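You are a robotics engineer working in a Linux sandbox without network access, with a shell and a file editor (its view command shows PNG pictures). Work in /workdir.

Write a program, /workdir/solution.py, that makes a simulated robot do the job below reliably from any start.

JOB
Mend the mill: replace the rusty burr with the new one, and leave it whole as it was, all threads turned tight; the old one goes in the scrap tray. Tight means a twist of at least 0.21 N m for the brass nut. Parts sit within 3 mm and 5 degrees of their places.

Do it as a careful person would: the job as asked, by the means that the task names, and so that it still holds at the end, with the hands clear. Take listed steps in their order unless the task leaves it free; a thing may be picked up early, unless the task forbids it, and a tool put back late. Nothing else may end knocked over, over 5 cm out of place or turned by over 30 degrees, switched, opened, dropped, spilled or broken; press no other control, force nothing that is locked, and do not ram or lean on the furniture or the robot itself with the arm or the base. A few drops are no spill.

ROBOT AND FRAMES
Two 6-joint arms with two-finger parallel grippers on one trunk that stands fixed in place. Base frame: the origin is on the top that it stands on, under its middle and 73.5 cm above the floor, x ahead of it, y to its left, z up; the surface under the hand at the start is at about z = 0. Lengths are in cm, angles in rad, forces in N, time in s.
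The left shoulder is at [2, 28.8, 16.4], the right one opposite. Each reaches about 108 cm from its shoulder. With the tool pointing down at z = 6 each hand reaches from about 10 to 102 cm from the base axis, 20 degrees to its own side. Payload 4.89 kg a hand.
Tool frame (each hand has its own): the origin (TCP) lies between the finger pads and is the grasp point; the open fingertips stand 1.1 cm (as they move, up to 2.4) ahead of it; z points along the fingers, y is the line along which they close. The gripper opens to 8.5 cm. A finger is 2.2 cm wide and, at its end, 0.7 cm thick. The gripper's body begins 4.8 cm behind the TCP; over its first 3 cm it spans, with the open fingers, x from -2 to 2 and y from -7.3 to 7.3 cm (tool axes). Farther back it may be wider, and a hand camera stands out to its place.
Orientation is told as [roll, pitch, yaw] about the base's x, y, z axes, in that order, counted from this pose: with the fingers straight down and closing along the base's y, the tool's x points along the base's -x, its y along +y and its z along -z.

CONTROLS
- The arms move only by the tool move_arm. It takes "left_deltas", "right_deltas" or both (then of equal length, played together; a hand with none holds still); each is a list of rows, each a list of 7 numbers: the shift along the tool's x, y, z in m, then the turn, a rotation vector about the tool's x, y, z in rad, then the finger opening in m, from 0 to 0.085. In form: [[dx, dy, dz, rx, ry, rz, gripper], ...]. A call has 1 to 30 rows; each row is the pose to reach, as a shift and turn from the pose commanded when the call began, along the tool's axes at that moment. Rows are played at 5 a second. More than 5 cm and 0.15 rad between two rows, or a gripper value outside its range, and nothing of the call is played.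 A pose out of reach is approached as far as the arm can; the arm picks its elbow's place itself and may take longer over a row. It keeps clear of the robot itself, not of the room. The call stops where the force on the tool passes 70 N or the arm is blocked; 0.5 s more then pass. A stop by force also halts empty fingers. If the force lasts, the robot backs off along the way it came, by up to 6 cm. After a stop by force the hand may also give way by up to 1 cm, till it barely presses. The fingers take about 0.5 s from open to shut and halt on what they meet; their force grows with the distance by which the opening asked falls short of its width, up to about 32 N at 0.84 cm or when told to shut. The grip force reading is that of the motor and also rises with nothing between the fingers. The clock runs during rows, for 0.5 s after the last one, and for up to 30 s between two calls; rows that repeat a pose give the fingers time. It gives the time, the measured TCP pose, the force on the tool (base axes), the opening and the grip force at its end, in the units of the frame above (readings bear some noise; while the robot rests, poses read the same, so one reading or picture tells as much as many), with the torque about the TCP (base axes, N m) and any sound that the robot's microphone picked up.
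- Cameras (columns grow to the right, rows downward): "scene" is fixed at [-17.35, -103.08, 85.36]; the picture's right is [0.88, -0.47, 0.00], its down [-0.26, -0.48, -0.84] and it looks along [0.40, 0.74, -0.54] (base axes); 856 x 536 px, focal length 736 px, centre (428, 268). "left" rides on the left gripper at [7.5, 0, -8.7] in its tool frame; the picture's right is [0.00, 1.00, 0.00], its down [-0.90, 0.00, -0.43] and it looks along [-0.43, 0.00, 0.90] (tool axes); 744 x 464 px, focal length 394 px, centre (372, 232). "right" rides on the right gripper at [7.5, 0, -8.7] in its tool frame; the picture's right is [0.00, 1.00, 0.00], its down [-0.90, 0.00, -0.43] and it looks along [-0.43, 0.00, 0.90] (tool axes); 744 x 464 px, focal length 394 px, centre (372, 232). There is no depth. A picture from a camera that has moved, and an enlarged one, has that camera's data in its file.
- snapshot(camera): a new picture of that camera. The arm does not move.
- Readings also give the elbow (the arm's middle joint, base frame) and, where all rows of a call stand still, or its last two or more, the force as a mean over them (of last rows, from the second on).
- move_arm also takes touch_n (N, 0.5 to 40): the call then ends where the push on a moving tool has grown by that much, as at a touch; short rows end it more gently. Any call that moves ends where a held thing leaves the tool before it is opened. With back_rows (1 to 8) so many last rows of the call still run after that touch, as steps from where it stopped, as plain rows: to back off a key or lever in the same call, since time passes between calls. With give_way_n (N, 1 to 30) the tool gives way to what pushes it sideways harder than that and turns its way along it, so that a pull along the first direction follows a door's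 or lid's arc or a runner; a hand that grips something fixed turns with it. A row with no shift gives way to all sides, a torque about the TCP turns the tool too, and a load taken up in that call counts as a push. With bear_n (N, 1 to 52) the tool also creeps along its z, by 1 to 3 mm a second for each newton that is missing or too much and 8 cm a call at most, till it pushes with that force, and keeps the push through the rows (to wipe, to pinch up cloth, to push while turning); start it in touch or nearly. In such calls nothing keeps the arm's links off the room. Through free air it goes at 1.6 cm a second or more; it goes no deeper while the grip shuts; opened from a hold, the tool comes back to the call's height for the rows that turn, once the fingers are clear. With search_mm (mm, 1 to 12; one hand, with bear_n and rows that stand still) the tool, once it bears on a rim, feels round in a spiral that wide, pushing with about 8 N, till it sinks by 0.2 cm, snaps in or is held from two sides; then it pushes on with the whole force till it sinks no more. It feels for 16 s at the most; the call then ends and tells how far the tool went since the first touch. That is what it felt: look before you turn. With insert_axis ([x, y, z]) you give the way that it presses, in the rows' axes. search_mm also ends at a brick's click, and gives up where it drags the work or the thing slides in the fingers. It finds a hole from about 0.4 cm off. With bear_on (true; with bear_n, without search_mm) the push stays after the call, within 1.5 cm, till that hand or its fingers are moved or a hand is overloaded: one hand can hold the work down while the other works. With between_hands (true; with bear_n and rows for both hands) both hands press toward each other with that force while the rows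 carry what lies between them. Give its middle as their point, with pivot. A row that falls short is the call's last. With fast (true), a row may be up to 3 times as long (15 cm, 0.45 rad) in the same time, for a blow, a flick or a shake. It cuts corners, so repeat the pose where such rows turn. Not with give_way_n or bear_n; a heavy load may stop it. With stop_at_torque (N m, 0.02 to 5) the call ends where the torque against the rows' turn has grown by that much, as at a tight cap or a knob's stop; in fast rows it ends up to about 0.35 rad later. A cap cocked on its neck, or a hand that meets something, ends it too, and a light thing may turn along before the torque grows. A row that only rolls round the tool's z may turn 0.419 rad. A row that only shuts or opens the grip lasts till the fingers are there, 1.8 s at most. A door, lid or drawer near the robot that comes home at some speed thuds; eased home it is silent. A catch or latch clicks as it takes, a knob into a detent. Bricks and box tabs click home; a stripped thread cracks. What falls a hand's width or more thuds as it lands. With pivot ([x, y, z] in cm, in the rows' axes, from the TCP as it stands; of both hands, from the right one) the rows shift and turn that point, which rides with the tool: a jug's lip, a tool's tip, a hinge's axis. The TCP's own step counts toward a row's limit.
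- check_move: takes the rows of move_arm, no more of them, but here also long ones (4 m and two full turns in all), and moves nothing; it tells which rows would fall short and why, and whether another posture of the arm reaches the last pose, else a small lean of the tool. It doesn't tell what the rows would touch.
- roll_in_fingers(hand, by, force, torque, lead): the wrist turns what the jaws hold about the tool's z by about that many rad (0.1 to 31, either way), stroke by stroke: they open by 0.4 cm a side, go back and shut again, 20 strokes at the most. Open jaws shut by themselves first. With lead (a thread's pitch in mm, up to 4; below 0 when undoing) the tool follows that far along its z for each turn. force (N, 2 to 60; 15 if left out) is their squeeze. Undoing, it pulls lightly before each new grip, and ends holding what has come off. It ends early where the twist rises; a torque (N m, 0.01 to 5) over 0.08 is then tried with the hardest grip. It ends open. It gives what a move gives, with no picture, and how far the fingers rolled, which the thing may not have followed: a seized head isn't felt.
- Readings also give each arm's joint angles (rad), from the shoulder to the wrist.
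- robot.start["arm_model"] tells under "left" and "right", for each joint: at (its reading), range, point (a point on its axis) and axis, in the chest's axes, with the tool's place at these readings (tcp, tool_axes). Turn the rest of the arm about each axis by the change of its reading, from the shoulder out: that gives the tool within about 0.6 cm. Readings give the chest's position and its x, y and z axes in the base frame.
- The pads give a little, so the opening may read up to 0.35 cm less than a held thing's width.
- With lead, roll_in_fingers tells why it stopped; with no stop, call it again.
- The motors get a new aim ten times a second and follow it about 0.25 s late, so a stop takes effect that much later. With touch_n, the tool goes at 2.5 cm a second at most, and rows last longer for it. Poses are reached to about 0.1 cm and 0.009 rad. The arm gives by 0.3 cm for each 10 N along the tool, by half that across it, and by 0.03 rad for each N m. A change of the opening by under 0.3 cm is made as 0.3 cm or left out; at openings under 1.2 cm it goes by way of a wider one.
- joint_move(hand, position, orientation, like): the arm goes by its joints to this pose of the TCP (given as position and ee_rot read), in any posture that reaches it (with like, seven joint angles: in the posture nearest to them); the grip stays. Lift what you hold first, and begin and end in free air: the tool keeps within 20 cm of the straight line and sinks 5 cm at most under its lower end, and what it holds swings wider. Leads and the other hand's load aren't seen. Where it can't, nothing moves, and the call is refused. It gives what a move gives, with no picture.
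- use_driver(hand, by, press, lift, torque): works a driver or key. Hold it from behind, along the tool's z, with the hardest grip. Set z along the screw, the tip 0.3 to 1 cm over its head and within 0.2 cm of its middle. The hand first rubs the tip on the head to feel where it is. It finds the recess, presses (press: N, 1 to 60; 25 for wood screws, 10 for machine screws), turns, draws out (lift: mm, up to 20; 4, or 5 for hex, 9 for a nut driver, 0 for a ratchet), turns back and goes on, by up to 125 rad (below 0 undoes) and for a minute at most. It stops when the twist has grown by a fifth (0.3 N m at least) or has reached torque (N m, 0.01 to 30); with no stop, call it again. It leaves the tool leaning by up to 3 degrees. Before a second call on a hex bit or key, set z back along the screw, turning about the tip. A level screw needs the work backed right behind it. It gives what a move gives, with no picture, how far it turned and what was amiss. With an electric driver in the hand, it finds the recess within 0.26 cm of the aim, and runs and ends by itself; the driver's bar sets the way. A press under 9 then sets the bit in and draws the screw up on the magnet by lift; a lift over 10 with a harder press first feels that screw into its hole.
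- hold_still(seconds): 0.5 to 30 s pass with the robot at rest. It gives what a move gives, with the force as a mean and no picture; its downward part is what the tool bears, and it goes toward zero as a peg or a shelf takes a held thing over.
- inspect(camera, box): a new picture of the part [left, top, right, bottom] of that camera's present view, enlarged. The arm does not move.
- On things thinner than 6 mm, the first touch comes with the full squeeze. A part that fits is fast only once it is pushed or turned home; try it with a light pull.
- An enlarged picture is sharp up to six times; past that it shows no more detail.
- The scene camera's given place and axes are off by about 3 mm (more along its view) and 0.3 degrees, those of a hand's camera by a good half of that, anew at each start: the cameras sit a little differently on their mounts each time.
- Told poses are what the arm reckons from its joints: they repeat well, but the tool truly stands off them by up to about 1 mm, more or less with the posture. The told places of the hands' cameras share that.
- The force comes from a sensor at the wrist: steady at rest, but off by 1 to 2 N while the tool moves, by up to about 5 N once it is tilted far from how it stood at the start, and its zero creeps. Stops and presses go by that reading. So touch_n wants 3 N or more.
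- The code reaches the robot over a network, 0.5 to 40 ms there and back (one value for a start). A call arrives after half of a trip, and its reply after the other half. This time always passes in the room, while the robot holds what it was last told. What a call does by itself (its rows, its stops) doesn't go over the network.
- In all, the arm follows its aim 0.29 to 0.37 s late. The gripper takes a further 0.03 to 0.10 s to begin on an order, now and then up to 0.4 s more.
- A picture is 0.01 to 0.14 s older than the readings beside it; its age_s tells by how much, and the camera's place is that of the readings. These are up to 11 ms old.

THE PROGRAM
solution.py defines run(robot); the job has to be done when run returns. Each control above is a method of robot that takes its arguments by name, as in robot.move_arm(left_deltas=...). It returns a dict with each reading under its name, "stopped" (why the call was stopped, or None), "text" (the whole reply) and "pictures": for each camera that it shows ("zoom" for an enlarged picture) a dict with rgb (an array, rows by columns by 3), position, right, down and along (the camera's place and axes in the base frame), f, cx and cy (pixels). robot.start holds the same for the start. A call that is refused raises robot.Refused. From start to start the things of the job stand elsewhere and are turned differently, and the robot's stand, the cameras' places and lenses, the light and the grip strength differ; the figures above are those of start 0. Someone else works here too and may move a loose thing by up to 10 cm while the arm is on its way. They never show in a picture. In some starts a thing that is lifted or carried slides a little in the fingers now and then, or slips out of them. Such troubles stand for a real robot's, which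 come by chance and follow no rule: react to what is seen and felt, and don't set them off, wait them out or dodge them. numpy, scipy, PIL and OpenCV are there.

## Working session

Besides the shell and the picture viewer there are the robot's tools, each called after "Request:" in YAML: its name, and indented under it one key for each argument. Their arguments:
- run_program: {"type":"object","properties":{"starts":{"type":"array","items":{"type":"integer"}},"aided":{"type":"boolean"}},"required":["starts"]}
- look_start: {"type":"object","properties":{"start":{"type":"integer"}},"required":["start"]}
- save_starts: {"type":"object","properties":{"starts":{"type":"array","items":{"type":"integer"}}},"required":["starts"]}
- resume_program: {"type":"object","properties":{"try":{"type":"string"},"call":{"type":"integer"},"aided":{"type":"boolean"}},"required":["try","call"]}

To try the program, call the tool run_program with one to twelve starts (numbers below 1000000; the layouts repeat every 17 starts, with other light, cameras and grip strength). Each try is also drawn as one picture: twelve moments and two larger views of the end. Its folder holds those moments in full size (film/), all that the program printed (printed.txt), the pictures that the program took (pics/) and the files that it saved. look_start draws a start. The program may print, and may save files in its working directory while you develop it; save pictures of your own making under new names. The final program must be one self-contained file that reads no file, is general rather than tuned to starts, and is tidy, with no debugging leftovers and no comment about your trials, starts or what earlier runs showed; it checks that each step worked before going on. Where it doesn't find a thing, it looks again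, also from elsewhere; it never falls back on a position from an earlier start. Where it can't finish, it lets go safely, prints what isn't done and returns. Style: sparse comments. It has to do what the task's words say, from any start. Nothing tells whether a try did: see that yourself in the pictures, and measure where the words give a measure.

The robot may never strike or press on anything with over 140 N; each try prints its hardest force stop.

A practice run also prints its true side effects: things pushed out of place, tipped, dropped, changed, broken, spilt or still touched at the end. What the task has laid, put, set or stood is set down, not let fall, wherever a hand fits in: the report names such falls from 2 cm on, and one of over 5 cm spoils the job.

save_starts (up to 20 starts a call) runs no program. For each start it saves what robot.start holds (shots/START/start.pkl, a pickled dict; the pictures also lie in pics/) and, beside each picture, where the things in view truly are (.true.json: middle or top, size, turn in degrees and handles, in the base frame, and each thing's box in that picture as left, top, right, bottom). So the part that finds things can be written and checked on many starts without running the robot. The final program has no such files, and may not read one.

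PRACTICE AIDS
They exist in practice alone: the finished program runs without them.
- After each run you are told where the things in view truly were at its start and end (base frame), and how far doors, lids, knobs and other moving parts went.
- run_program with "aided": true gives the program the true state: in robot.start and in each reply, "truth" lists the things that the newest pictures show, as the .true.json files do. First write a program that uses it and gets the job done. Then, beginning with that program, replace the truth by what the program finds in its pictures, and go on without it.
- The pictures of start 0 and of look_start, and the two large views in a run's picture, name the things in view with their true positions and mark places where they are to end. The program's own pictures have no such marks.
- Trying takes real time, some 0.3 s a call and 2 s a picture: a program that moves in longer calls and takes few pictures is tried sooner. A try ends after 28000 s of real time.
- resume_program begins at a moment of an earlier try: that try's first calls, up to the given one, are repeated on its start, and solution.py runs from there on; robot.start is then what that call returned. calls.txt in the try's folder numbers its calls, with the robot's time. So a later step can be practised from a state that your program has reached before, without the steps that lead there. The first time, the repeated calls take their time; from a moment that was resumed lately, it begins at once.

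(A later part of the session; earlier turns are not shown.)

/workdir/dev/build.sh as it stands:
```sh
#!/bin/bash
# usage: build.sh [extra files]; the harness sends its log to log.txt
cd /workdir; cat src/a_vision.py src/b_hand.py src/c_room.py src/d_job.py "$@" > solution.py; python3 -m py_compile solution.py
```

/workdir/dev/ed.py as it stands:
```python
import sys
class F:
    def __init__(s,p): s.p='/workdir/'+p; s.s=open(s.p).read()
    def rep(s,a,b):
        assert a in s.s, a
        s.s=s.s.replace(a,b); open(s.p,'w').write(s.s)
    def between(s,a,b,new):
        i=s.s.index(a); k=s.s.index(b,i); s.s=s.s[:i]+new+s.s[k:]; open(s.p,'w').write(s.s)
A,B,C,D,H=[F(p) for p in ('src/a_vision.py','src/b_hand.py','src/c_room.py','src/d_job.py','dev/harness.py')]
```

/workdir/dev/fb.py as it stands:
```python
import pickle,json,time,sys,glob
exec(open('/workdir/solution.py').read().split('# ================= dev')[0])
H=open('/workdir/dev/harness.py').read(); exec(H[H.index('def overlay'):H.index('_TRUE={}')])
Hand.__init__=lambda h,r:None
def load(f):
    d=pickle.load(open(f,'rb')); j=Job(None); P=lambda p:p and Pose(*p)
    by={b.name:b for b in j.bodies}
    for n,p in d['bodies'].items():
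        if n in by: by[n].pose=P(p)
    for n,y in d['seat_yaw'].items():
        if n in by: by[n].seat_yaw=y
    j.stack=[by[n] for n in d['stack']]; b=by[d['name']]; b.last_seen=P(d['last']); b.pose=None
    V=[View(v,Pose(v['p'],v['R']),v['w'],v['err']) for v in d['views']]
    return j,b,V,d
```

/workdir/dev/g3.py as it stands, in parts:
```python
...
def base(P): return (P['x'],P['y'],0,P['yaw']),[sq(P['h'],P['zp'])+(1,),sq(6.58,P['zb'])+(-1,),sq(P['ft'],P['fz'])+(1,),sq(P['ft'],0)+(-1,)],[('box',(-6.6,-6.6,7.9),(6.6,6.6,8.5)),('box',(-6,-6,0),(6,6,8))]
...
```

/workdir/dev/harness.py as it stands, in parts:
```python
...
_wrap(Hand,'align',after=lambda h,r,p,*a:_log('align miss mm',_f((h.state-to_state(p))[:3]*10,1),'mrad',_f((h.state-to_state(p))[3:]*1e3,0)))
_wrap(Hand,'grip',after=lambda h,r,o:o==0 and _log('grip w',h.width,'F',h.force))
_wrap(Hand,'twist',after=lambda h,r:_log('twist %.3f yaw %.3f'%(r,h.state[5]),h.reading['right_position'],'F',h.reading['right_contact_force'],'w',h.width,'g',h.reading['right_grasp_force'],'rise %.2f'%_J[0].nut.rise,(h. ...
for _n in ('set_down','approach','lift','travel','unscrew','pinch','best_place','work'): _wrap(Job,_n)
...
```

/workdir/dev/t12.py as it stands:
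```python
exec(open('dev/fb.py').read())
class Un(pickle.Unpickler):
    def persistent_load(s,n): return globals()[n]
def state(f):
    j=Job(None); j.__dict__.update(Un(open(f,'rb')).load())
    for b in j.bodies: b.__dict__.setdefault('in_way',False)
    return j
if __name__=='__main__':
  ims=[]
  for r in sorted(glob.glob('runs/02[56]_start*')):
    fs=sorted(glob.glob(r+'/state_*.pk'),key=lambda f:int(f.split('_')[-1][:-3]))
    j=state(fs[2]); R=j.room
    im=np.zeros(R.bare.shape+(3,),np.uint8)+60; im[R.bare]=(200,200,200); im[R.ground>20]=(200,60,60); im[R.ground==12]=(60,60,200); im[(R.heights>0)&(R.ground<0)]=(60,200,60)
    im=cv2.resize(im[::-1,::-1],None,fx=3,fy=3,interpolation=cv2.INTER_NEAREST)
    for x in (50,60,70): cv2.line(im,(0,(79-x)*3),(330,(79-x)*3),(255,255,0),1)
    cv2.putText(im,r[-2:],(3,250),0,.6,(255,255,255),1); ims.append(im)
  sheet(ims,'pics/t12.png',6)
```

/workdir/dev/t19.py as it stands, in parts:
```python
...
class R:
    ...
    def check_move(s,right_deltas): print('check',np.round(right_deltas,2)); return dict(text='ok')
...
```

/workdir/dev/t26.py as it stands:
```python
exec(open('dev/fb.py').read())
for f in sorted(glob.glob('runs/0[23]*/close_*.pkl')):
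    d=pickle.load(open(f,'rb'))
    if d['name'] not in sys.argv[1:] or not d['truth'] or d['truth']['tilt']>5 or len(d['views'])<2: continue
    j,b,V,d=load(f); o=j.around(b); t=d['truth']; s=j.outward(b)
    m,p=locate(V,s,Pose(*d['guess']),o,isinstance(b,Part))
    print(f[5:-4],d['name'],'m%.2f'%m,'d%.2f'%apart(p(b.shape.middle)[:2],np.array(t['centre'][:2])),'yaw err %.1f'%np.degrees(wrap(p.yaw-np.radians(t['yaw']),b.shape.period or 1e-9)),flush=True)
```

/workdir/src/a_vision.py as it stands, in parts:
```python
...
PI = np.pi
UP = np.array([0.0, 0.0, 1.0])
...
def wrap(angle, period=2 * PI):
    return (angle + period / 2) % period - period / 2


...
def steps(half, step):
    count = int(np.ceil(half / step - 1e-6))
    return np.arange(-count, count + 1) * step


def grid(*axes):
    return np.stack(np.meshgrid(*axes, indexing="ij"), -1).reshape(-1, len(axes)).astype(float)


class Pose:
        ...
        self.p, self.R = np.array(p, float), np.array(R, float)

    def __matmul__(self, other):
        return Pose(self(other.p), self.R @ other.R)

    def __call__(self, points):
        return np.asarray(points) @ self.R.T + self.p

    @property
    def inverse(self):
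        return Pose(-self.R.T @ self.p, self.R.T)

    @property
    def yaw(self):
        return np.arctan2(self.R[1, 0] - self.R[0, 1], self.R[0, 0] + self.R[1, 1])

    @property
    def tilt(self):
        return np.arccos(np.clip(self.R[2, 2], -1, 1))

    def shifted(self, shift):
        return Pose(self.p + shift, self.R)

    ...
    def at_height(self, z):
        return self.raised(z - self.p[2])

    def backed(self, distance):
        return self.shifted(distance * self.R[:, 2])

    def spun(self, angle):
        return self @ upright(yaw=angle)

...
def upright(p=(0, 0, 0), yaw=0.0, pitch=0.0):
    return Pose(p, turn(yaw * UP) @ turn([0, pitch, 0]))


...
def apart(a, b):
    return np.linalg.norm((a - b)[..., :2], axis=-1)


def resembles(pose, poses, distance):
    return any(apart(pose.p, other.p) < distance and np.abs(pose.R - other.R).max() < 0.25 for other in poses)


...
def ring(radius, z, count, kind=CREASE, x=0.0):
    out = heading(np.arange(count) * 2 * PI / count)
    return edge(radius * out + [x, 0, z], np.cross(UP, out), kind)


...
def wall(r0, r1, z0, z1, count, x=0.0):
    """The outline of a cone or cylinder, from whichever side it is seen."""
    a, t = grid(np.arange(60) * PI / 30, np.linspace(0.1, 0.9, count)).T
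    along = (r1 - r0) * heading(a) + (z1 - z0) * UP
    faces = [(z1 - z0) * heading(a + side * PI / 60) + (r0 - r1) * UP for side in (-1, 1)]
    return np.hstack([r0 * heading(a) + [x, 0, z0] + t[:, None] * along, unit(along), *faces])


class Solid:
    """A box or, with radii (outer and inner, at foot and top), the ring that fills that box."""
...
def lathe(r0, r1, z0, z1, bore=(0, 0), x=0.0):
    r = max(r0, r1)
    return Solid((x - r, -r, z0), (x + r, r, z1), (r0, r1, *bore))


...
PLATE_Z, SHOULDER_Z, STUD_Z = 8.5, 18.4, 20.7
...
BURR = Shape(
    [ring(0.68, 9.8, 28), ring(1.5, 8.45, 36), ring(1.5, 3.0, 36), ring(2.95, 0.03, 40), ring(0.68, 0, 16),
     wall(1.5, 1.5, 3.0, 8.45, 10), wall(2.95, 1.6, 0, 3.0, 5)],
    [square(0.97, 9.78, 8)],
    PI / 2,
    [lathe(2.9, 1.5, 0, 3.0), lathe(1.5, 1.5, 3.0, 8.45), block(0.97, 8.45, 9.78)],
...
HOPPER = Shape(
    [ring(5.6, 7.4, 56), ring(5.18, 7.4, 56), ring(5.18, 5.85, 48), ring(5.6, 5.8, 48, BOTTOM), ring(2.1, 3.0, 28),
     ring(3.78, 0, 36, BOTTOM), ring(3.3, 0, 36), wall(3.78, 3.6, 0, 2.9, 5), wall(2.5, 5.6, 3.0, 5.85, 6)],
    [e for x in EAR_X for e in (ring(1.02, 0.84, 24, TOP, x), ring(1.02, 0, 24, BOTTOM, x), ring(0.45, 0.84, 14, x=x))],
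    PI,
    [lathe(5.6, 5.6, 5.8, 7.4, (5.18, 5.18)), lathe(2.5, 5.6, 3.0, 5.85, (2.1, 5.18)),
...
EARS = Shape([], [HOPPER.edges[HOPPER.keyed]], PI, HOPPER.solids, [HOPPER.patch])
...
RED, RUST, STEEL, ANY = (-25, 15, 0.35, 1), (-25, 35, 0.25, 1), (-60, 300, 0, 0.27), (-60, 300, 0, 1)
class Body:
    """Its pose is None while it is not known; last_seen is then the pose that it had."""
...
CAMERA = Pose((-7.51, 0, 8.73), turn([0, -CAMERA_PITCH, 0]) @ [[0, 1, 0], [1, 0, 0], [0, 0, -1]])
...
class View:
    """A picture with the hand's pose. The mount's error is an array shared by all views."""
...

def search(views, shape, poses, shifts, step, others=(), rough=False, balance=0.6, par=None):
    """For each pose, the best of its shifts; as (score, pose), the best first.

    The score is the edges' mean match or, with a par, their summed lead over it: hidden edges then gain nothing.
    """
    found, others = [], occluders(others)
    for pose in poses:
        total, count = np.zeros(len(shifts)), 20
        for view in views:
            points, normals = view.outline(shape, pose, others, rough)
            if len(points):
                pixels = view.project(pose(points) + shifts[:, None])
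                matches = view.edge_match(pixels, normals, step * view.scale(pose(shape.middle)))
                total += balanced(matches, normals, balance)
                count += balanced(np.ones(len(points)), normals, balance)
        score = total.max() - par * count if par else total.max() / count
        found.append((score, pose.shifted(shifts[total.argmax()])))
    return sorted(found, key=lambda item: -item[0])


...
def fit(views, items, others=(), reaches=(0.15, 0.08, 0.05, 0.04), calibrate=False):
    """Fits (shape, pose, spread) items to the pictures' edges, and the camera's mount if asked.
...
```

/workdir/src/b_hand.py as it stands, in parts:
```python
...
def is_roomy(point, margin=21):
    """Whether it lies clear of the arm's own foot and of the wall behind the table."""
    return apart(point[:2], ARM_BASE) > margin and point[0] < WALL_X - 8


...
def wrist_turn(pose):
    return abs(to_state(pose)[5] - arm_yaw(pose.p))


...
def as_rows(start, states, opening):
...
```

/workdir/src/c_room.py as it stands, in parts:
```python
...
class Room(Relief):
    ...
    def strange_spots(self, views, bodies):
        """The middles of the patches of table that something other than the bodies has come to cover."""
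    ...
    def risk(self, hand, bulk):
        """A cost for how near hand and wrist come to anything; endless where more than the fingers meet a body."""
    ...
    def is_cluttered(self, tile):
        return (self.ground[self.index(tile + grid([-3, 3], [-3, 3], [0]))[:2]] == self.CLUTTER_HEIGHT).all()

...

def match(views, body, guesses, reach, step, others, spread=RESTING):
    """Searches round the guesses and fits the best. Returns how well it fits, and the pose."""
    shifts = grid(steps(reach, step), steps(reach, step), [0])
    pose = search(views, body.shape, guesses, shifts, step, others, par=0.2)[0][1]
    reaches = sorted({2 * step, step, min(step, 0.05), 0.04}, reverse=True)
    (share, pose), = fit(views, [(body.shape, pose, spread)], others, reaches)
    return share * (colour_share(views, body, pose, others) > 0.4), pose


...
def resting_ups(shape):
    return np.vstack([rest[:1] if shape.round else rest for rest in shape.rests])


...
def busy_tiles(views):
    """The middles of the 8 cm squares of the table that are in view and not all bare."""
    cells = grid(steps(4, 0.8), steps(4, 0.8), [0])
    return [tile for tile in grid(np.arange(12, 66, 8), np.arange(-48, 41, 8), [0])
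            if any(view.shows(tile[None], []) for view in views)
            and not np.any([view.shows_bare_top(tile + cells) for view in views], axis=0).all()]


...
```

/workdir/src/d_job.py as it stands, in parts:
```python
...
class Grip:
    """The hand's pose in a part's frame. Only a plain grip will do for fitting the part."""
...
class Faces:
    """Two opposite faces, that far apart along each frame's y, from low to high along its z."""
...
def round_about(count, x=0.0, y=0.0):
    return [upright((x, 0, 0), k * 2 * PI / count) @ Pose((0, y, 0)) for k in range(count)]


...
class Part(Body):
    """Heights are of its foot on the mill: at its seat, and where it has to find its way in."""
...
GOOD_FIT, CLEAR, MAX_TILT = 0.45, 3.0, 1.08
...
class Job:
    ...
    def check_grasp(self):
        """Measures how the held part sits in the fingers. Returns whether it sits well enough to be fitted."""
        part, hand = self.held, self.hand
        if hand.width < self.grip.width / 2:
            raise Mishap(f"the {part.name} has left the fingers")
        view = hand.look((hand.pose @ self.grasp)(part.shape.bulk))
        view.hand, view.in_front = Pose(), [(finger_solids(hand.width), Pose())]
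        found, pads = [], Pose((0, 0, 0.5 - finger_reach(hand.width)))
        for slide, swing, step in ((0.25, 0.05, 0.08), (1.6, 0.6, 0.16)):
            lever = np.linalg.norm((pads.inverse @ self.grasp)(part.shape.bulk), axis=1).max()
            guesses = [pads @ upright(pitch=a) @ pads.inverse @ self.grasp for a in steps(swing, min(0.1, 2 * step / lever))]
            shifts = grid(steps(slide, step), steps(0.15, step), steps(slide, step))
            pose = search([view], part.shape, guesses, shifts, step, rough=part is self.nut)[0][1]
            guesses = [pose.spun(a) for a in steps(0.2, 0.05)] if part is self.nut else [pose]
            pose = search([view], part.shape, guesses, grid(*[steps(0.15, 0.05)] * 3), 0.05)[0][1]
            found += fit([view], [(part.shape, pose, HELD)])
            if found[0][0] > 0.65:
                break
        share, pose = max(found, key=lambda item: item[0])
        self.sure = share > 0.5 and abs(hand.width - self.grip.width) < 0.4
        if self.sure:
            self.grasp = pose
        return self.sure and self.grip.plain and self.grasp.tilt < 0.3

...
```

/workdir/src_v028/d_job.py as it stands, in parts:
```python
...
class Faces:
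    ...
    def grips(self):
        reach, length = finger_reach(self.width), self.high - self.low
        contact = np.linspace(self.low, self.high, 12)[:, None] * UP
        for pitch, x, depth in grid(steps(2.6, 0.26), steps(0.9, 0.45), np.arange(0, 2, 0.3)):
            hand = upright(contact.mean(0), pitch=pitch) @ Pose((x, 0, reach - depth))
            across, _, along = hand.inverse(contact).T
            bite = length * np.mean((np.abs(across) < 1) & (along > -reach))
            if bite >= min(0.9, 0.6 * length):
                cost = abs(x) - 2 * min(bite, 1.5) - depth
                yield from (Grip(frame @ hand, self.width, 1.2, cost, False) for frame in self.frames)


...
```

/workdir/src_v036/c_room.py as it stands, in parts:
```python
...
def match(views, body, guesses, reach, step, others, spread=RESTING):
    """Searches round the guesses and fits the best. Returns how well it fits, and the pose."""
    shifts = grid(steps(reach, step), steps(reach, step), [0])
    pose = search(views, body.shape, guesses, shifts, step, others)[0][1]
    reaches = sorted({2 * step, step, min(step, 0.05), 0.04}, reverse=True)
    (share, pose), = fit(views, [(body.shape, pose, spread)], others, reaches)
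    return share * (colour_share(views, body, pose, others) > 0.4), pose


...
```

```bash
cd /workdir; grep " hopper q" runs/039_start99/log.txt | cut -c1-130 | head -6; cat dev/tiles.py; python3 dev/tiles.py /tmp/a.png 039_start99 19 32 33 35 36 37
```

```text
 131  hopper q0.91 [41.17 21.44 8.50] y-152.0 t0.0  TRUE [41.1, 21.6] y-151.0 t0 z8.5 #16
 137  hopper q0.87 [41.17 21.32 23.54] y-150.7 t0.7 grasp [-0.05 5.25 -8.41] rpy[0.7 -0.4 -178.9] TRUE [41.1, 21.5] y-151.0 t1 z23
 140  hopper q0.87 [47.98 4.09 2.04] y74.4 t0.4 grasp [-0.03 5.22 -8.44] rpy[1.0 -0.3 -178.9] TRUE [47.9, 4.1] y74.0 t0 z1.9 #18
 145  hopper q0.87 [48.11 3.97 0.00] y74.7 t0.0  TRUE [48.0, 4.1] y74.0 t0 z0.0 #19
 190  hopper q0.84 [48.09 4.00 0.00] y66.8 t0.0  TRUE [48.0, 4.1] y74.0 t0 z0.0 #32
 195  hopper q0.79 [47.97 4.07 2.94] y67.7 t0.9 grasp [-0.01 5.26 -8.32] rpy[0.6 -0.1 -179.2] TRUE [48.0, 4.1] y75.0 t1 z2.8 #33
import cv2,numpy as np,sys
def tile(run,n):
    im=cv2.imread('runs/%s/fits%d.jpg'%(run,n//16)); k=n%16; return im[(k//4)*278:(k//4+1)*278,(k%4)*446:(k%4+1)*446]
T=[]
for a in sys.argv[2:]:
    if '_' in a: run=a
    else: T.append(tile(run,int(a)))
while len(T)%4: T.append(T[0]*0)
cv2.imwrite(sys.argv[1],np.vstack([np.hstack(T[i:i+4]) for i in range(0,len(T),4)]))
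```

View /tmp/a.png

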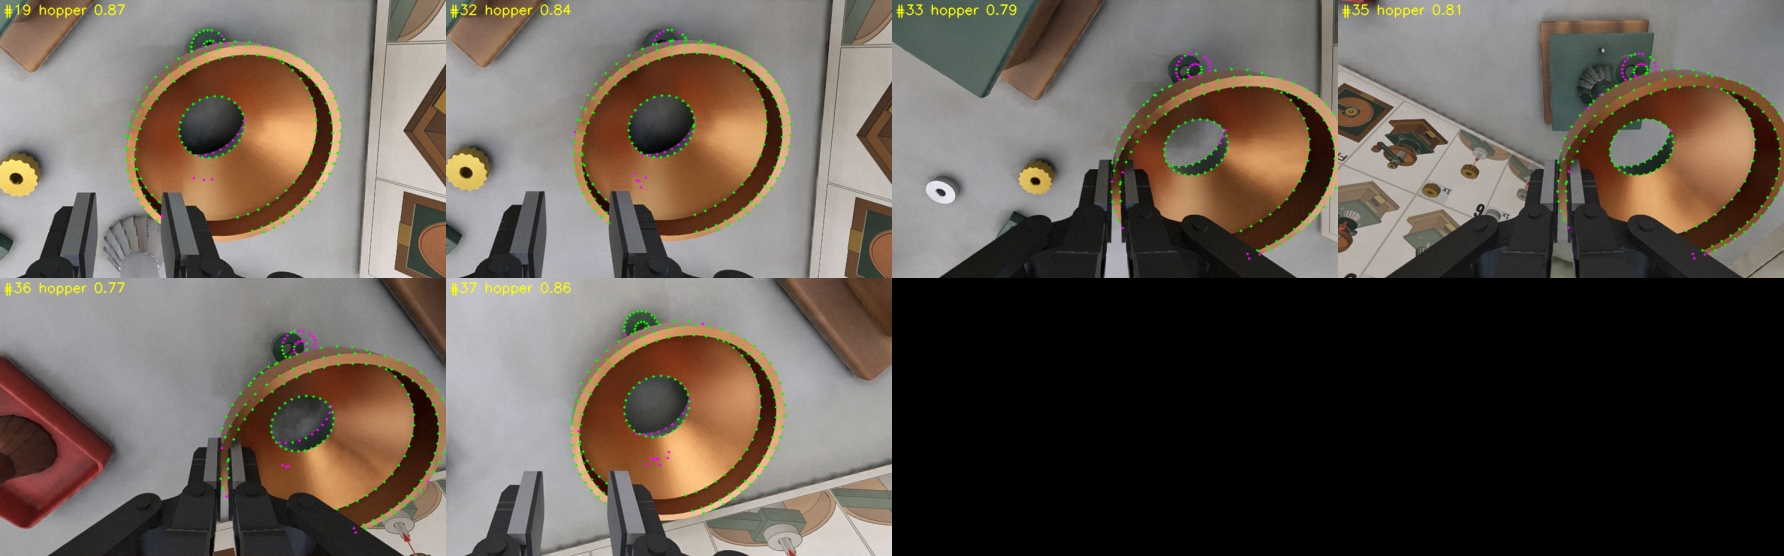

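```bash
cd /workdir; cat > dev/t27.py <<'E'
__name__='x'; exec(open('dev/t12.py').read())
import os,re
cases=[]
for r in sorted(glob.glob('runs/03[4569]_start*')):
    fs=sorted(glob.glob(r+'/state_*.pk'),key=lambda f:int(f.split('_')[-1][:-3]))
    if len(fs)<4: continue
    j=state(fs[3]); err=j.hand.mount_error
    P=[]
    for f in glob.glob(r+'/pics/*.json'):
        if 'true' in f or not('zoom' in f or 'right' in f): continue
        pic=json.load(open(f)); ax=np.transpose([pic['right'],pic['down'],pic['along']])
        P.append((int(os.path.basename(f).split('_')[0]),f,pic,Pose(pic['position'],Rotation.from_matrix(ax).as_matrix())@CAMERA.inverse))
    for l in open(r+'/log.txt'):
        m=re.match(r' *(\d+) +hopper q(\S+) \[(.*?)\] y(\S+) t(\S+) (?:grasp \[(.*?)\] rpy\[(.*?)\])? TRUE .* y(\S+) t',l)
        if not m or float(m[5])>8 or float(m[2])<.6: continue
        p=np.array(m[3].split(),float); ty=np.radians(float(m[8])); n=int(m[1])
        if m[6]:
            g=Pose(np.array(m[6].split(),float),Rotation.from_euler('xyz',np.array(m[7].split(),float),degrees=True).as_matrix())
            if g.tilt>.2: continue
            c=[x for x in P if np.linalg.norm(x[3](g.p)-p)<.03]; w=.55; kind='held'
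        else:
            pose=upright(p,np.radians(float(m[4]))); w=2.47; kind='seat' if p[2]>5 else 'table'
            c=[x for x in P if abs(x[0]-1.1*n)<40 and abs(apart(x[3].p,p)-5.33)<.8 and 8<x[3].p[2]-p[2]<22 and x[3].tilt<.05 and x[3].p[2]-p[2]>13 and abs(wrap(x[3].yaw-pose.yaw,PI))<.25]
        if not c: continue
        _,f,pic,h=min(c,key=lambda x:abs(x[0]-1.1*n))
        if m[6]: pose=h@g
        if abs(wrap(pose.yaw-ty,PI))>.3: continue
        cases.append(dict(f=f,pic=pic,h=(h.p,h.R),w=w,err=err,pose=(pose.p,pose.R),ty=ty,kind=kind,name='%s:%d'%(r[5:],n)))
pickle.dump(cases,open('/tmp/ears.pkl','wb')); print(len(cases))
E
python3 dev/t27.py; cat > dev/t28.py <<'E'
exec(open('dev/fb.py').read())
R={}
for c in pickle.load(open('/tmp/ears.pkl','rb')):
    pic=dict(c['pic'],rgb=cv2.imread(c['f'][:-4]+'png')[...,::-1]); v=View(pic,Pose(*c['h']),c['w'],c['err']); p=Pose(*c['pose'])
    (q,p),=fit([v],[(HOPPER,p,(.1,.1,.1,.01,.01,.01))])
    if q<.6: continue
    S=[p.spun(a) for a in steps(.3,.02)]
    for name,kw in dict(b0=dict(balance=0,par=1e-6),b0p=dict(balance=0,par=.1),b6=dict(balance=.6,par=1e-6),r0=dict(balance=0)).items():
      for st in (.1,):
        s,b=search([v],EARS,S,grid(steps(.1,.1),steps(.1,.1),[0]),st,**kw)[0]
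        e=np.degrees(wrap(b.yaw-c['ty'],PI)); R.setdefault((c['kind'],name,st),[]).append((e,s,c['name']))
for k,v in sorted(R.items()):
    e=np.abs([x[0] for x in v]); print(k,len(v),'med %.1f p90 %.1f'%tuple(np.percentile(e,[50,90])),'>3.5:',(e>3.5).sum(),'score p5 %.2f'%np.percentile([x[1] for x in v],5),[(x[2],round(x[0])) for x in v if abs(x[0])>3.5][:4])
E
python3 dev/t28.py
```

```text
342
('held', 'b0', 0.1) 167 med 0.9 p90 1.5 >3.5: 0 score p5 11.87 []
('held', 'b0p', 0.1) 167 med 0.9 p90 1.5 >3.5: 0 score p5 7.00 []
('held', 'b6', 0.1) 167 med 1.0 p90 1.9 >3.5: 0 score p5 10.31 []
('held', 'r0', 0.1) 167 med 1.0 p90 1.8 >3.5: 0 score p5 0.24 []
('seat', 'b0', 0.1) 86 med 0.9 p90 1.9 >3.5: 2 score p5 4.31 [('035_start75:160', 6), ('036_start91:526', -5)]
('seat', 'b0p', 0.1) 86 med 0.9 p90 2.8 >3.5: 6 score p5 0.49 [('034_start71:131', 4), ('035_start80:177', 4), ('035_start81:129', -4), ('035_start84:126', 4)]
('seat', 'b6', 0.1) 86 med 1.0 p90 2.7 >3.5: 5 score p5 2.62 [('034_start71:131', 4), ('035_start80:177', 4), ('035_start81:129', -4), ('036_start84:165', 4)]
('seat', 'r0', 0.1) 86 med 0.9 p90 2.8 >3.5: 6 score p5 0.11 [('034_start71:131', 4), ('035_start80:177', 4), ('035_start81:129', -4), ('035_start84:126', 4)]
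('table', 'b0', 0.1) 89 med 1.0 p90 1.6 >3.5: 0 score p5 9.92 []
('table', 'b0p', 0.1) 89 med 1.0 p90 1.7 >3.5: 0 score p5 5.78 []
('table', 'b6', 0.1) 89 med 1.0 p90 1.7 >3.5: 0 score p5 7.82 []
('table', 'r0', 0.1) 89 med 1.1 p90 1.7 >3.5: 0 score p5 0.24 []
```

```bash
cd /workdir; cat > /tmp/e1.py <<'E'
exec(open('dev/ed.py').read())
A.rep('''balance=0.6, par=None):
    """For each pose, the best of its shifts; as (score, pose), the best first.

    The score is the edges' mean match or, with a par, their summed lead over it: hidden edges then gain nothing.
    """''','''balance=0.6, summed=False):
    """For each pose, the best of its shifts; as (mean or summed match of the edges, pose), the best first."""''')
A.rep('''        score = total.max() - par * count if par else total.max() / count
        found.append((score, pose.shifted(shifts[total.argmax()])))''',
'''        found.append((total.max() / (1 if summed else count), pose.shifted(shifts[total.argmax()])))''')
C.rep('''    pose = search(views, body.shape, guesses, shifts, step, others, par=0.2)[0][1]
''','''    pose = search(views, body.shape, guesses, shifts, step, others)[0][1]
    if body.shape is HOPPER:
        pose = by_ears(views, [Pose(pose.p, guess.R) for guess in guesses], others) or pose
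''')
C.rep('''def match(views''','''def by_ears(views, poses, others=()):
    """Of the hopper's poses, which differ in yaw, the one that has an ear where one shows; or None."""
    shifts = grid(steps(0.1, 0.1), steps(0.1, 0.1), [0])
    score, pose = search(views, EARS, poses, shifts, 0.1, others, balance=0, summed=True)[0]
    return pose if score > 4.5 else None


def match(views''')
D.rep('''            guesses = [pose.spun(a) for a in steps(0.2, 0.05)] if part is self.nut else [pose]
''','''            if part is self.hopper:
                pose = by_ears([view], [pose.spun(a) for a in steps(0.3, 0.02)]) or pose
            guesses = [pose.spun(a) for a in steps(0.2, 0.05)] if part is self.nut else [pose]
''')
E
python3 /tmp/e1.py; dev/build.sh dev/harness.py; cat > dev/t29.py <<'E'
exec(open('dev/fb.py').read())
R={}; b=Body('h',HOPPER,ANY); rng=np.random.default_rng(0)
for c in pickle.load(open('/tmp/ears.pkl','rb'))[int(sys.argv[1])::2]:
    pic=dict(c['pic'],rgb=cv2.imread(c['f'][:-4]+'png')[...,::-1]); v=View(pic,Pose(*c['h']),c['w'],c['err']); p=Pose(*c['pose'])
    (q,p),=fit([v],[(HOPPER,p,(.1,.1,.1,.01,.01,.01))])
    if q<.6: continue
    p=p.spun(wrap(c['ty']-p.yaw,PI)+rng.uniform(-.04,.04)*(1 if c['kind']=='seat' else 4))
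    if c['kind']=='held':
        p=p.shifted(rng.uniform(-.08,.08,3))
        p=by_ears([v],[p.spun(a) for a in steps(.3,.02)]) or p
        p=search([v],HOPPER,[p],grid(*[steps(0.15, 0.05)] * 3),.05)[0][1]; (q,p),=fit([v],[(HOPPER,p,(.3,.3,.5,.05,.05,.05))])
    else:
        q,p=match([v],b,[p.spun(a) for a in steps((.3 if c['kind']=='seat' else 1.2)/5.7,.15/5.7)],1.,.12,[])
    R.setdefault(c['kind'],[]).append((np.degrees(wrap(p.yaw-c['ty'],PI)),q,c['name']))
for k,v in sorted(R.items()):
    e=np.abs([x[0] for x in v]); print(k,len(v),'med %.1f p90 %.1f'%tuple(np.percentile(e,[50,90])),'>3:',(e>3).sum(),[(x[2],round(x[0])) for x in v if abs(x[0])>3][:6])
E
python3 dev/t29.py 0 & python3 dev/t29.py 1; wait; timeout 400 python3 dev/t26.py hopper | awk '$3>"m0.4"{print $NF}' | tr '\n' ' '
```

```text
held 85 med 0.2 p90 0.6 >3: 0 []
seat 40 med 0.6 p90 1.8 >3: 0 []
table 46 med 0.3 p90 0.6 >3: 0 []
held 82 med 0.2 p90 0.5 >3: 1 [('034_start66:153', -3)]
seat 46 med 0.6 p90 1.8 >3: 1 [('036_start81:129', -4)]
table 43 med 0.3 p90 0.7 >3: 0 []
1.1 -0.0 0.3 0.1 0.2 0.1 -0.3 -0.1 -0.1 0.1 -0.2 0.8 -0.3 -0.2 0.6 -0.1 0.6 0.9 -0.6 0.3 -0.2 0.2 0.1 -0.5 -0.9 -0.4 -0.6 -0.6 0.1 -0.3 0.5 
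```

```bash
cd /workdir; cat > dev/t30.py <<'E'
import glob,re,collections
N=collections.Counter(); T=collections.Counter()
for r in sorted(glob.glob('runs/0[234]*_start*/log.txt')):
    L=open(r).read().split('\n'); part=None; inj=False
    if any('RESUMED' in l for l in L[:3]): continue
    for i,l in enumerate(L):
        m=re.search(r'== take (.*?) t=',l)
        if m: part=m[1]; T[part]+=1
        if 'INJECTED' in l: inj=True
        if '!!' in l and ('left the tool' in l or 'left the fingers' in l):
            nxt=next((x for x in L[i:i+40] if re.search(r'  %s q.*TRUE'%part,x) and 'grasp' not in x),'')
            m=re.search(r'TRUE (.*)#',nxt)
            N[part,inj]+=1
            if part=='hopper': print(r[5:-8],'inj' if inj else 'NAT',l.split()[2],m and m[1])
            inj=False
print(N,T)
E
python3 dev/t30.py
```

```text
025_start26 NAT lift [26.5, 0.5] y-93.0 t6 z9.3 
025_start27 inj travel [32.5, -7.6] y10.0 t5 z-0.2 
025_start28 inj travel [27.7, 7.6] y157.0 t15 z-1.0 
025_start29 inj travel [26.0, -39.8] y167.0 t73 z-2.7 
025_start29 NAT travel [34.1, -45.8] y169.0 t0 z0.0 
025_start30 inj travel [36.7, 12.9] y-27.0 t42 z9.7 
025_start31 inj travel [30.6, 7.3] y-167.0 t8 z-0.3 
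025_start32 inj travel [43.7, -40.9] y173.0 t0 z0.0 
026_start35 inj travel [47.0, 54.2] y-55.0 t0 z0.0 
026_start37 inj travel [33.4, -3.9] y-130.0 t73 z-2.8 
026_start39 NAT lift [18.2, -14.0] y-52.0 t0 z0.0 
026_start40 inj travel [30.7, 8.7] y-109.0 t73 z-3.5 
026_start42 inj travel [32.1, 11.9] y-102.0 t0 z8.5 
026_start42 inj travel [32.8, -29.6] y-103.0 t0 z0.0 
028_start34 inj travel [22.4, -8.0] y-42.0 t14 z-1.0 
028_start37 inj travel [41.0, 3.0] y-81.0 t10 z-0.2 
028_start37 inj travel [43.6, -13.7] y-105.0 t0 z0.4 
028_start42 inj travel [32.1, 11.9] y-103.0 t0 z8.5 
028_start42 inj travel [51.8, -33.9] y-103.0 t0 z0.0 
028_start44 inj travel [48.1, 26.3] y23.0 t180 z0.0 
028_start45 inj travel [26.3, 9.7] y-43.0 t73 z-2.6 
028_start47 inj travel [44.2, -2.3] y8.0 t73 z-3.2 
034_start64 inj travel [56.1, -33.5] y-16.0 t73 z-3.9 
034_start69 NAT travel [41.4, 24.4] y-95.0 t0 z0.0 
034_start71 inj travel [24.1, -9.1] y-170.0 t8 z-0.5 
034_start72 inj travel [43.2, -30.1] y-166.0 t8 z-0.6 
034_start73 NAT travel [17.5, -14.1] y-53.0 t0 z0.0 
034_start74 inj travel [46.0, 15.4] y-129.0 t10 z-0.1 
035_start75 inj travel [26.5, 14.9] y-90.0 t0 z8.5 
035_start75 inj travel [21.8, 0.9] y-55.0 t0 z0.0 
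035_start77 inj travel [24.2, 15.8] y-143.0 t73 z-3.9 
035_start80 inj travel [20.2, -21.4] y13.0 t170 z-0.1 
035_start81 inj travel [36.1, 2.5] y2.0 t23 z-1.2 
035_start82 inj travel [32.3, -7.2] y-140.0 t73 z-3.9 
035_start83 inj travel [42.6, -10.5] y176.0 t0 z0.0 
035_start84 inj travel [34.6, -7.7] y123.0 t73 z-3.2 
035_start85 inj travel [48.4, -27.6] y-136.0 t0 z0.0 
035_start86 inj travel [35.7, 20.8] y-87.0 t73 z-2.4 
036_start77 inj travel [17.8, 28.0] y149.0 t180 z0.0 
036_start81 inj travel [38.3, 1.1] y-10.0 t15 z-0.6 
036_start81 inj travel [25.4, -10.0] y77.0 t34 z-1.7 
036_start84 inj travel [46.3, 35.3] y48.0 t180 z0.0 
036_start85 inj travel [51.6, -27.6] y-129.0 t73 z-4.0 
036_start89 inj travel [47.2, -29.8] y-132.0 t0 z0.0 
036_start91 inj travel [35.0, 14.8] y-132.0 t73 z-4.0 
036_start92 inj travel [22.1, -17.8] y52.0 t0 z0.0 
Counter({('hopper', True): 41, ('spacer', True): 32, ('rusty burr', True): 24, ('crank', True): 22, ('new burr', True): 18, ('brass nut', True): 17, ('brass nut', False): 11, ('spacer', False): 5, ('hopper', False): 5, ('rusty burr', False): 3, ('new burr', False): 3, ('crank', False): 2}) Counter({'hopper': 281, 'crank': 236, 'brass nut': 229, 'spacer': 222, 'new burr': 158, 'rusty burr': 134})
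```

```bash
cd /workdir; dev/build.sh; awk 'length>120{print FILENAME": "FNR": "length": "$0}' src/*.py; python3 -m pyflakes solution.py 2>&1 | head; python3 - <<'E'
import re,ast,collections
s=open('/workdir/solution.py').read(); t=ast.parse(s)
names=set()
for n in ast.walk(t):
    if isinstance(n,(ast.FunctionDef,ast.ClassDef)): names.add(n.name)
    if isinstance(n,ast.Name) and isinstance(n.ctx,ast.Store): names.add(n.id)
    if isinstance(n,ast.Attribute) and isinstance(n.ctx,ast.Store): names.add(n.attr)
    if isinstance(n,ast.alias): names.add(n.asname or n.name)
    if isinstance(n,ast.arg): names.add(n.arg)
print([n for n in names if len(re.findall(r'\b%s\b'%n,s))<2])
print(len(s.split('\n')),len(s))
E
```

```text
src/a_vision.py: 255: 123:     + [Solid((1.6, -0.78, 0.1), (10.6, 0.78, 0.8)), lathe(0.6, 1.38, 0.8, 2.4, x=9.8), lathe(1.38, 1.35, 2.4, 4.0, x=9.8)],
src/a_vision.py: 259: 126:     [ring(1.405, 0.9, 56), ring(0.51, 0.9, 24), ring(1.405, 0, 36, BOTTOM), ring(0.51, 0, 24), wall(1.405, 1.405, 0, 0.9, 3)],
src/a_vision.py: 265: 124:     [ring(1.5, 1.7, 32), ring(0.49, 1.7, 20), ring(1.5, 0.5, 32), ring(0.49, 0, 20), ring(0.79, 0, 12), ring(0.79, 0.5, 12),
src/b_hand.py: 190: 126:             return "fall short" not in self.robot.check_move(right_deltas=as_rows(self.aim, states[1:], self.opening))["text"]
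src/d_job.py: 31: 127:                         yield Grip(frame @ shallow.backed(-depth), self.width, 1.2, abs(x) - 2 * min(bite, 1.5) - depth, False)
src/d_job.py: 61: 122:         costs = 40 * ranks * self.must_stand + 3 * tilts ** 2 + 200 * (tilts > MAX_TILT) + np.where(ranks, 15, 100) * gaps
src/d_job.py: 67: 121:     return Part(name, BURR, colour, PLATE_Z, SHOULDER_Z, (round_about(8), 8.3), [Faces(round_about(24), 2.98, 3.6, 6.6)])
src/d_job.py: 122: 121:         return upright(self.base.pose.p * (1, 1, 0) + (part.seat_z + part.rise) * UP, self.base.pose.yaw + part.seat_yaw)
src/d_job.py: 272: 134:         spots, tiles = (sorted((p for p in places if is_roomy(p, 15) and not self.room.is_cluttered(p)), key=lambda p: apart(p, last))
src/d_job.py: 359: 125:             guesses = [pads @ upright(pitch=a) @ pads.inverse @ self.grasp for a in steps(swing, min(0.1, 2 * step / lever))]
src/d_job.py: 406: 122:                 cost += 0.3 * wrist_turn(pose) + self.room.risk(pose, bulk_of(i)) + 70 * resembles(pose, self.thwarted, 7)
python3.13: No module named pyflakes
['__call__', '__matmul__', 'force', 'run']
1761 83545
```

```bash
cd /workdir; cat > /tmp/e1.py <<'E'
exec(open('dev/ed.py').read())
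A.rep('''    + [Solid((1.6, -0.78, 0.1), (10.6, 0.78, 0.8)), lathe(0.6, 1.38, 0.8, 2.4, x=9.8), lathe(1.38, 1.35, 2.4, 4.0, x=9.8)],''',
'''    + [Solid((1.6, -0.78, 0.1), (10.6, 0.78, 0.8))]
    + [lathe(0.6, 1.38, 0.8, 2.4, x=9.8), lathe(1.38, 1.35, 2.4, 4.0, x=9.8)],''')
A.rep('''ring(0.51, 0, 24), wall(1.405, 1.405, 0, 0.9, 3)],''','''ring(0.51, 0, 24),
     wall(1.405, 1.405, 0, 0.9, 3)],''')
A.rep('''ring(0.79, 0, 12), ring(0.79, 0.5, 12),
     wall(''','''ring(0.79, 0, 12),
     ring(0.79, 0.5, 12), wall(''')
B.rep('''        try:
            return "fall short" not in self.robot.check_move(right_deltas=as_rows(self.aim, states[1:], self.opening))["text"]
''','''        rows = as_rows(self.aim, states[1:], self.opening)
        try:
            return "fall short" not in self.robot.check_move(right_deltas=rows)["text"]
''')
B.rep('''    @property
    def force(self):
        return np.array(self.reading["right_contact_force"])

''','')
H.rep("'F',h.force","'F',h.reading['right_contact_force']")
D.rep('''                        yield Grip(frame @ shallow.backed(-depth), self.width, 1.2, abs(x) - 2 * min(bite, 1.5) - depth, False)''',
'''                        cost = abs(x) - 2 * min(bite, 1.5) - depth
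                        yield Grip(frame @ shallow.backed(-depth), self.width, 1.2, cost, plain=False)''')
D.rep('''        costs = 40 * ranks * self.must_stand + 3 * tilts ** 2 + 200 * (tilts > MAX_TILT) + np.where(ranks, 15, 100) * gaps''',
'''        costs = (40 * ranks * self.must_stand + 3 * tilts ** 2 + 200 * (tilts > MAX_TILT)
                 + np.where(ranks, 15, 100) * gaps)''')
D.rep('''    return Part(name, BURR, colour, PLATE_Z, SHOULDER_Z, (round_about(8), 8.3), [Faces(round_about(24), 2.98, 3.6, 6.6)])''',
'''    shank = Faces(round_about(24), 2.98, 3.6, 6.6)
    return Part(name, BURR, colour, PLATE_Z, SHOULDER_Z, (round_about(8), 8.3), [shank])''')
D.rep('''        return upright(self.base.pose.p * (1, 1, 0) + (part.seat_z + part.rise) * UP, self.base.pose.yaw + part.seat_yaw)''',
'''        return upright(self.base.pose.p, self.base.pose.yaw + part.seat_yaw).at_height(part.seat_z + part.rise)''')
D.rep('''        spots, tiles = (sorted((p for p in places if is_roomy(p, 15) and not self.room.is_cluttered(p)), key=lambda p: apart(p, last))
                        for places in (self.room.strange_spots(views, others), busy_tiles(views)))
        under, resting = others * isinstance(body, Part), resting_ups(shape)
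        near_mill = isinstance(body, Part) and apart(last, self.base.place) < 12

        def rounds():
''','''        under, resting = others if isinstance(body, Part) else [], resting_ups(shape)
        near_mill = isinstance(body, Part) and apart(last, self.base.place) < 12

        def nearest_first(places):
            places = [place for place in places if is_roomy(place, 15) and not self.room.is_cluttered(place)]
            return sorted(places, key=lambda place: apart(place, last))

        def rounds():
            spots, tiles = nearest_first(self.room.strange_spots(views, others)), nearest_first(busy_tiles(views))
''')
D.rep('''            guesses = [pads @ upright(pitch=a) @ pads.inverse @ self.grasp for a in steps(swing, min(0.1, 2 * step / lever))]
''','''            pitches = steps(swing, min(0.1, 2 * step / lever))
            guesses = [pads @ upright(pitch=pitch) @ pads.inverse @ self.grasp for pitch in pitches]
''')
D.rep('''                cost += 0.3 * wrist_turn(pose) + self.room.risk(pose, bulk_of(i)) + 70 * resembles(pose, self.thwarted, 7)
''','''                cost += 0.3 * wrist_turn(pose) + self.room.risk(pose, bulk_of(i))
                cost += 70 * resembles(pose, self.thwarted, 7)
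''')
E
python3 /tmp/e1.py; dev/build.sh dev/harness.py; awk 'length>120{print FILENAME": "FNR": "length": "$0}' src/*.py; cp -r src src_v040
```

```text
(no output)
```

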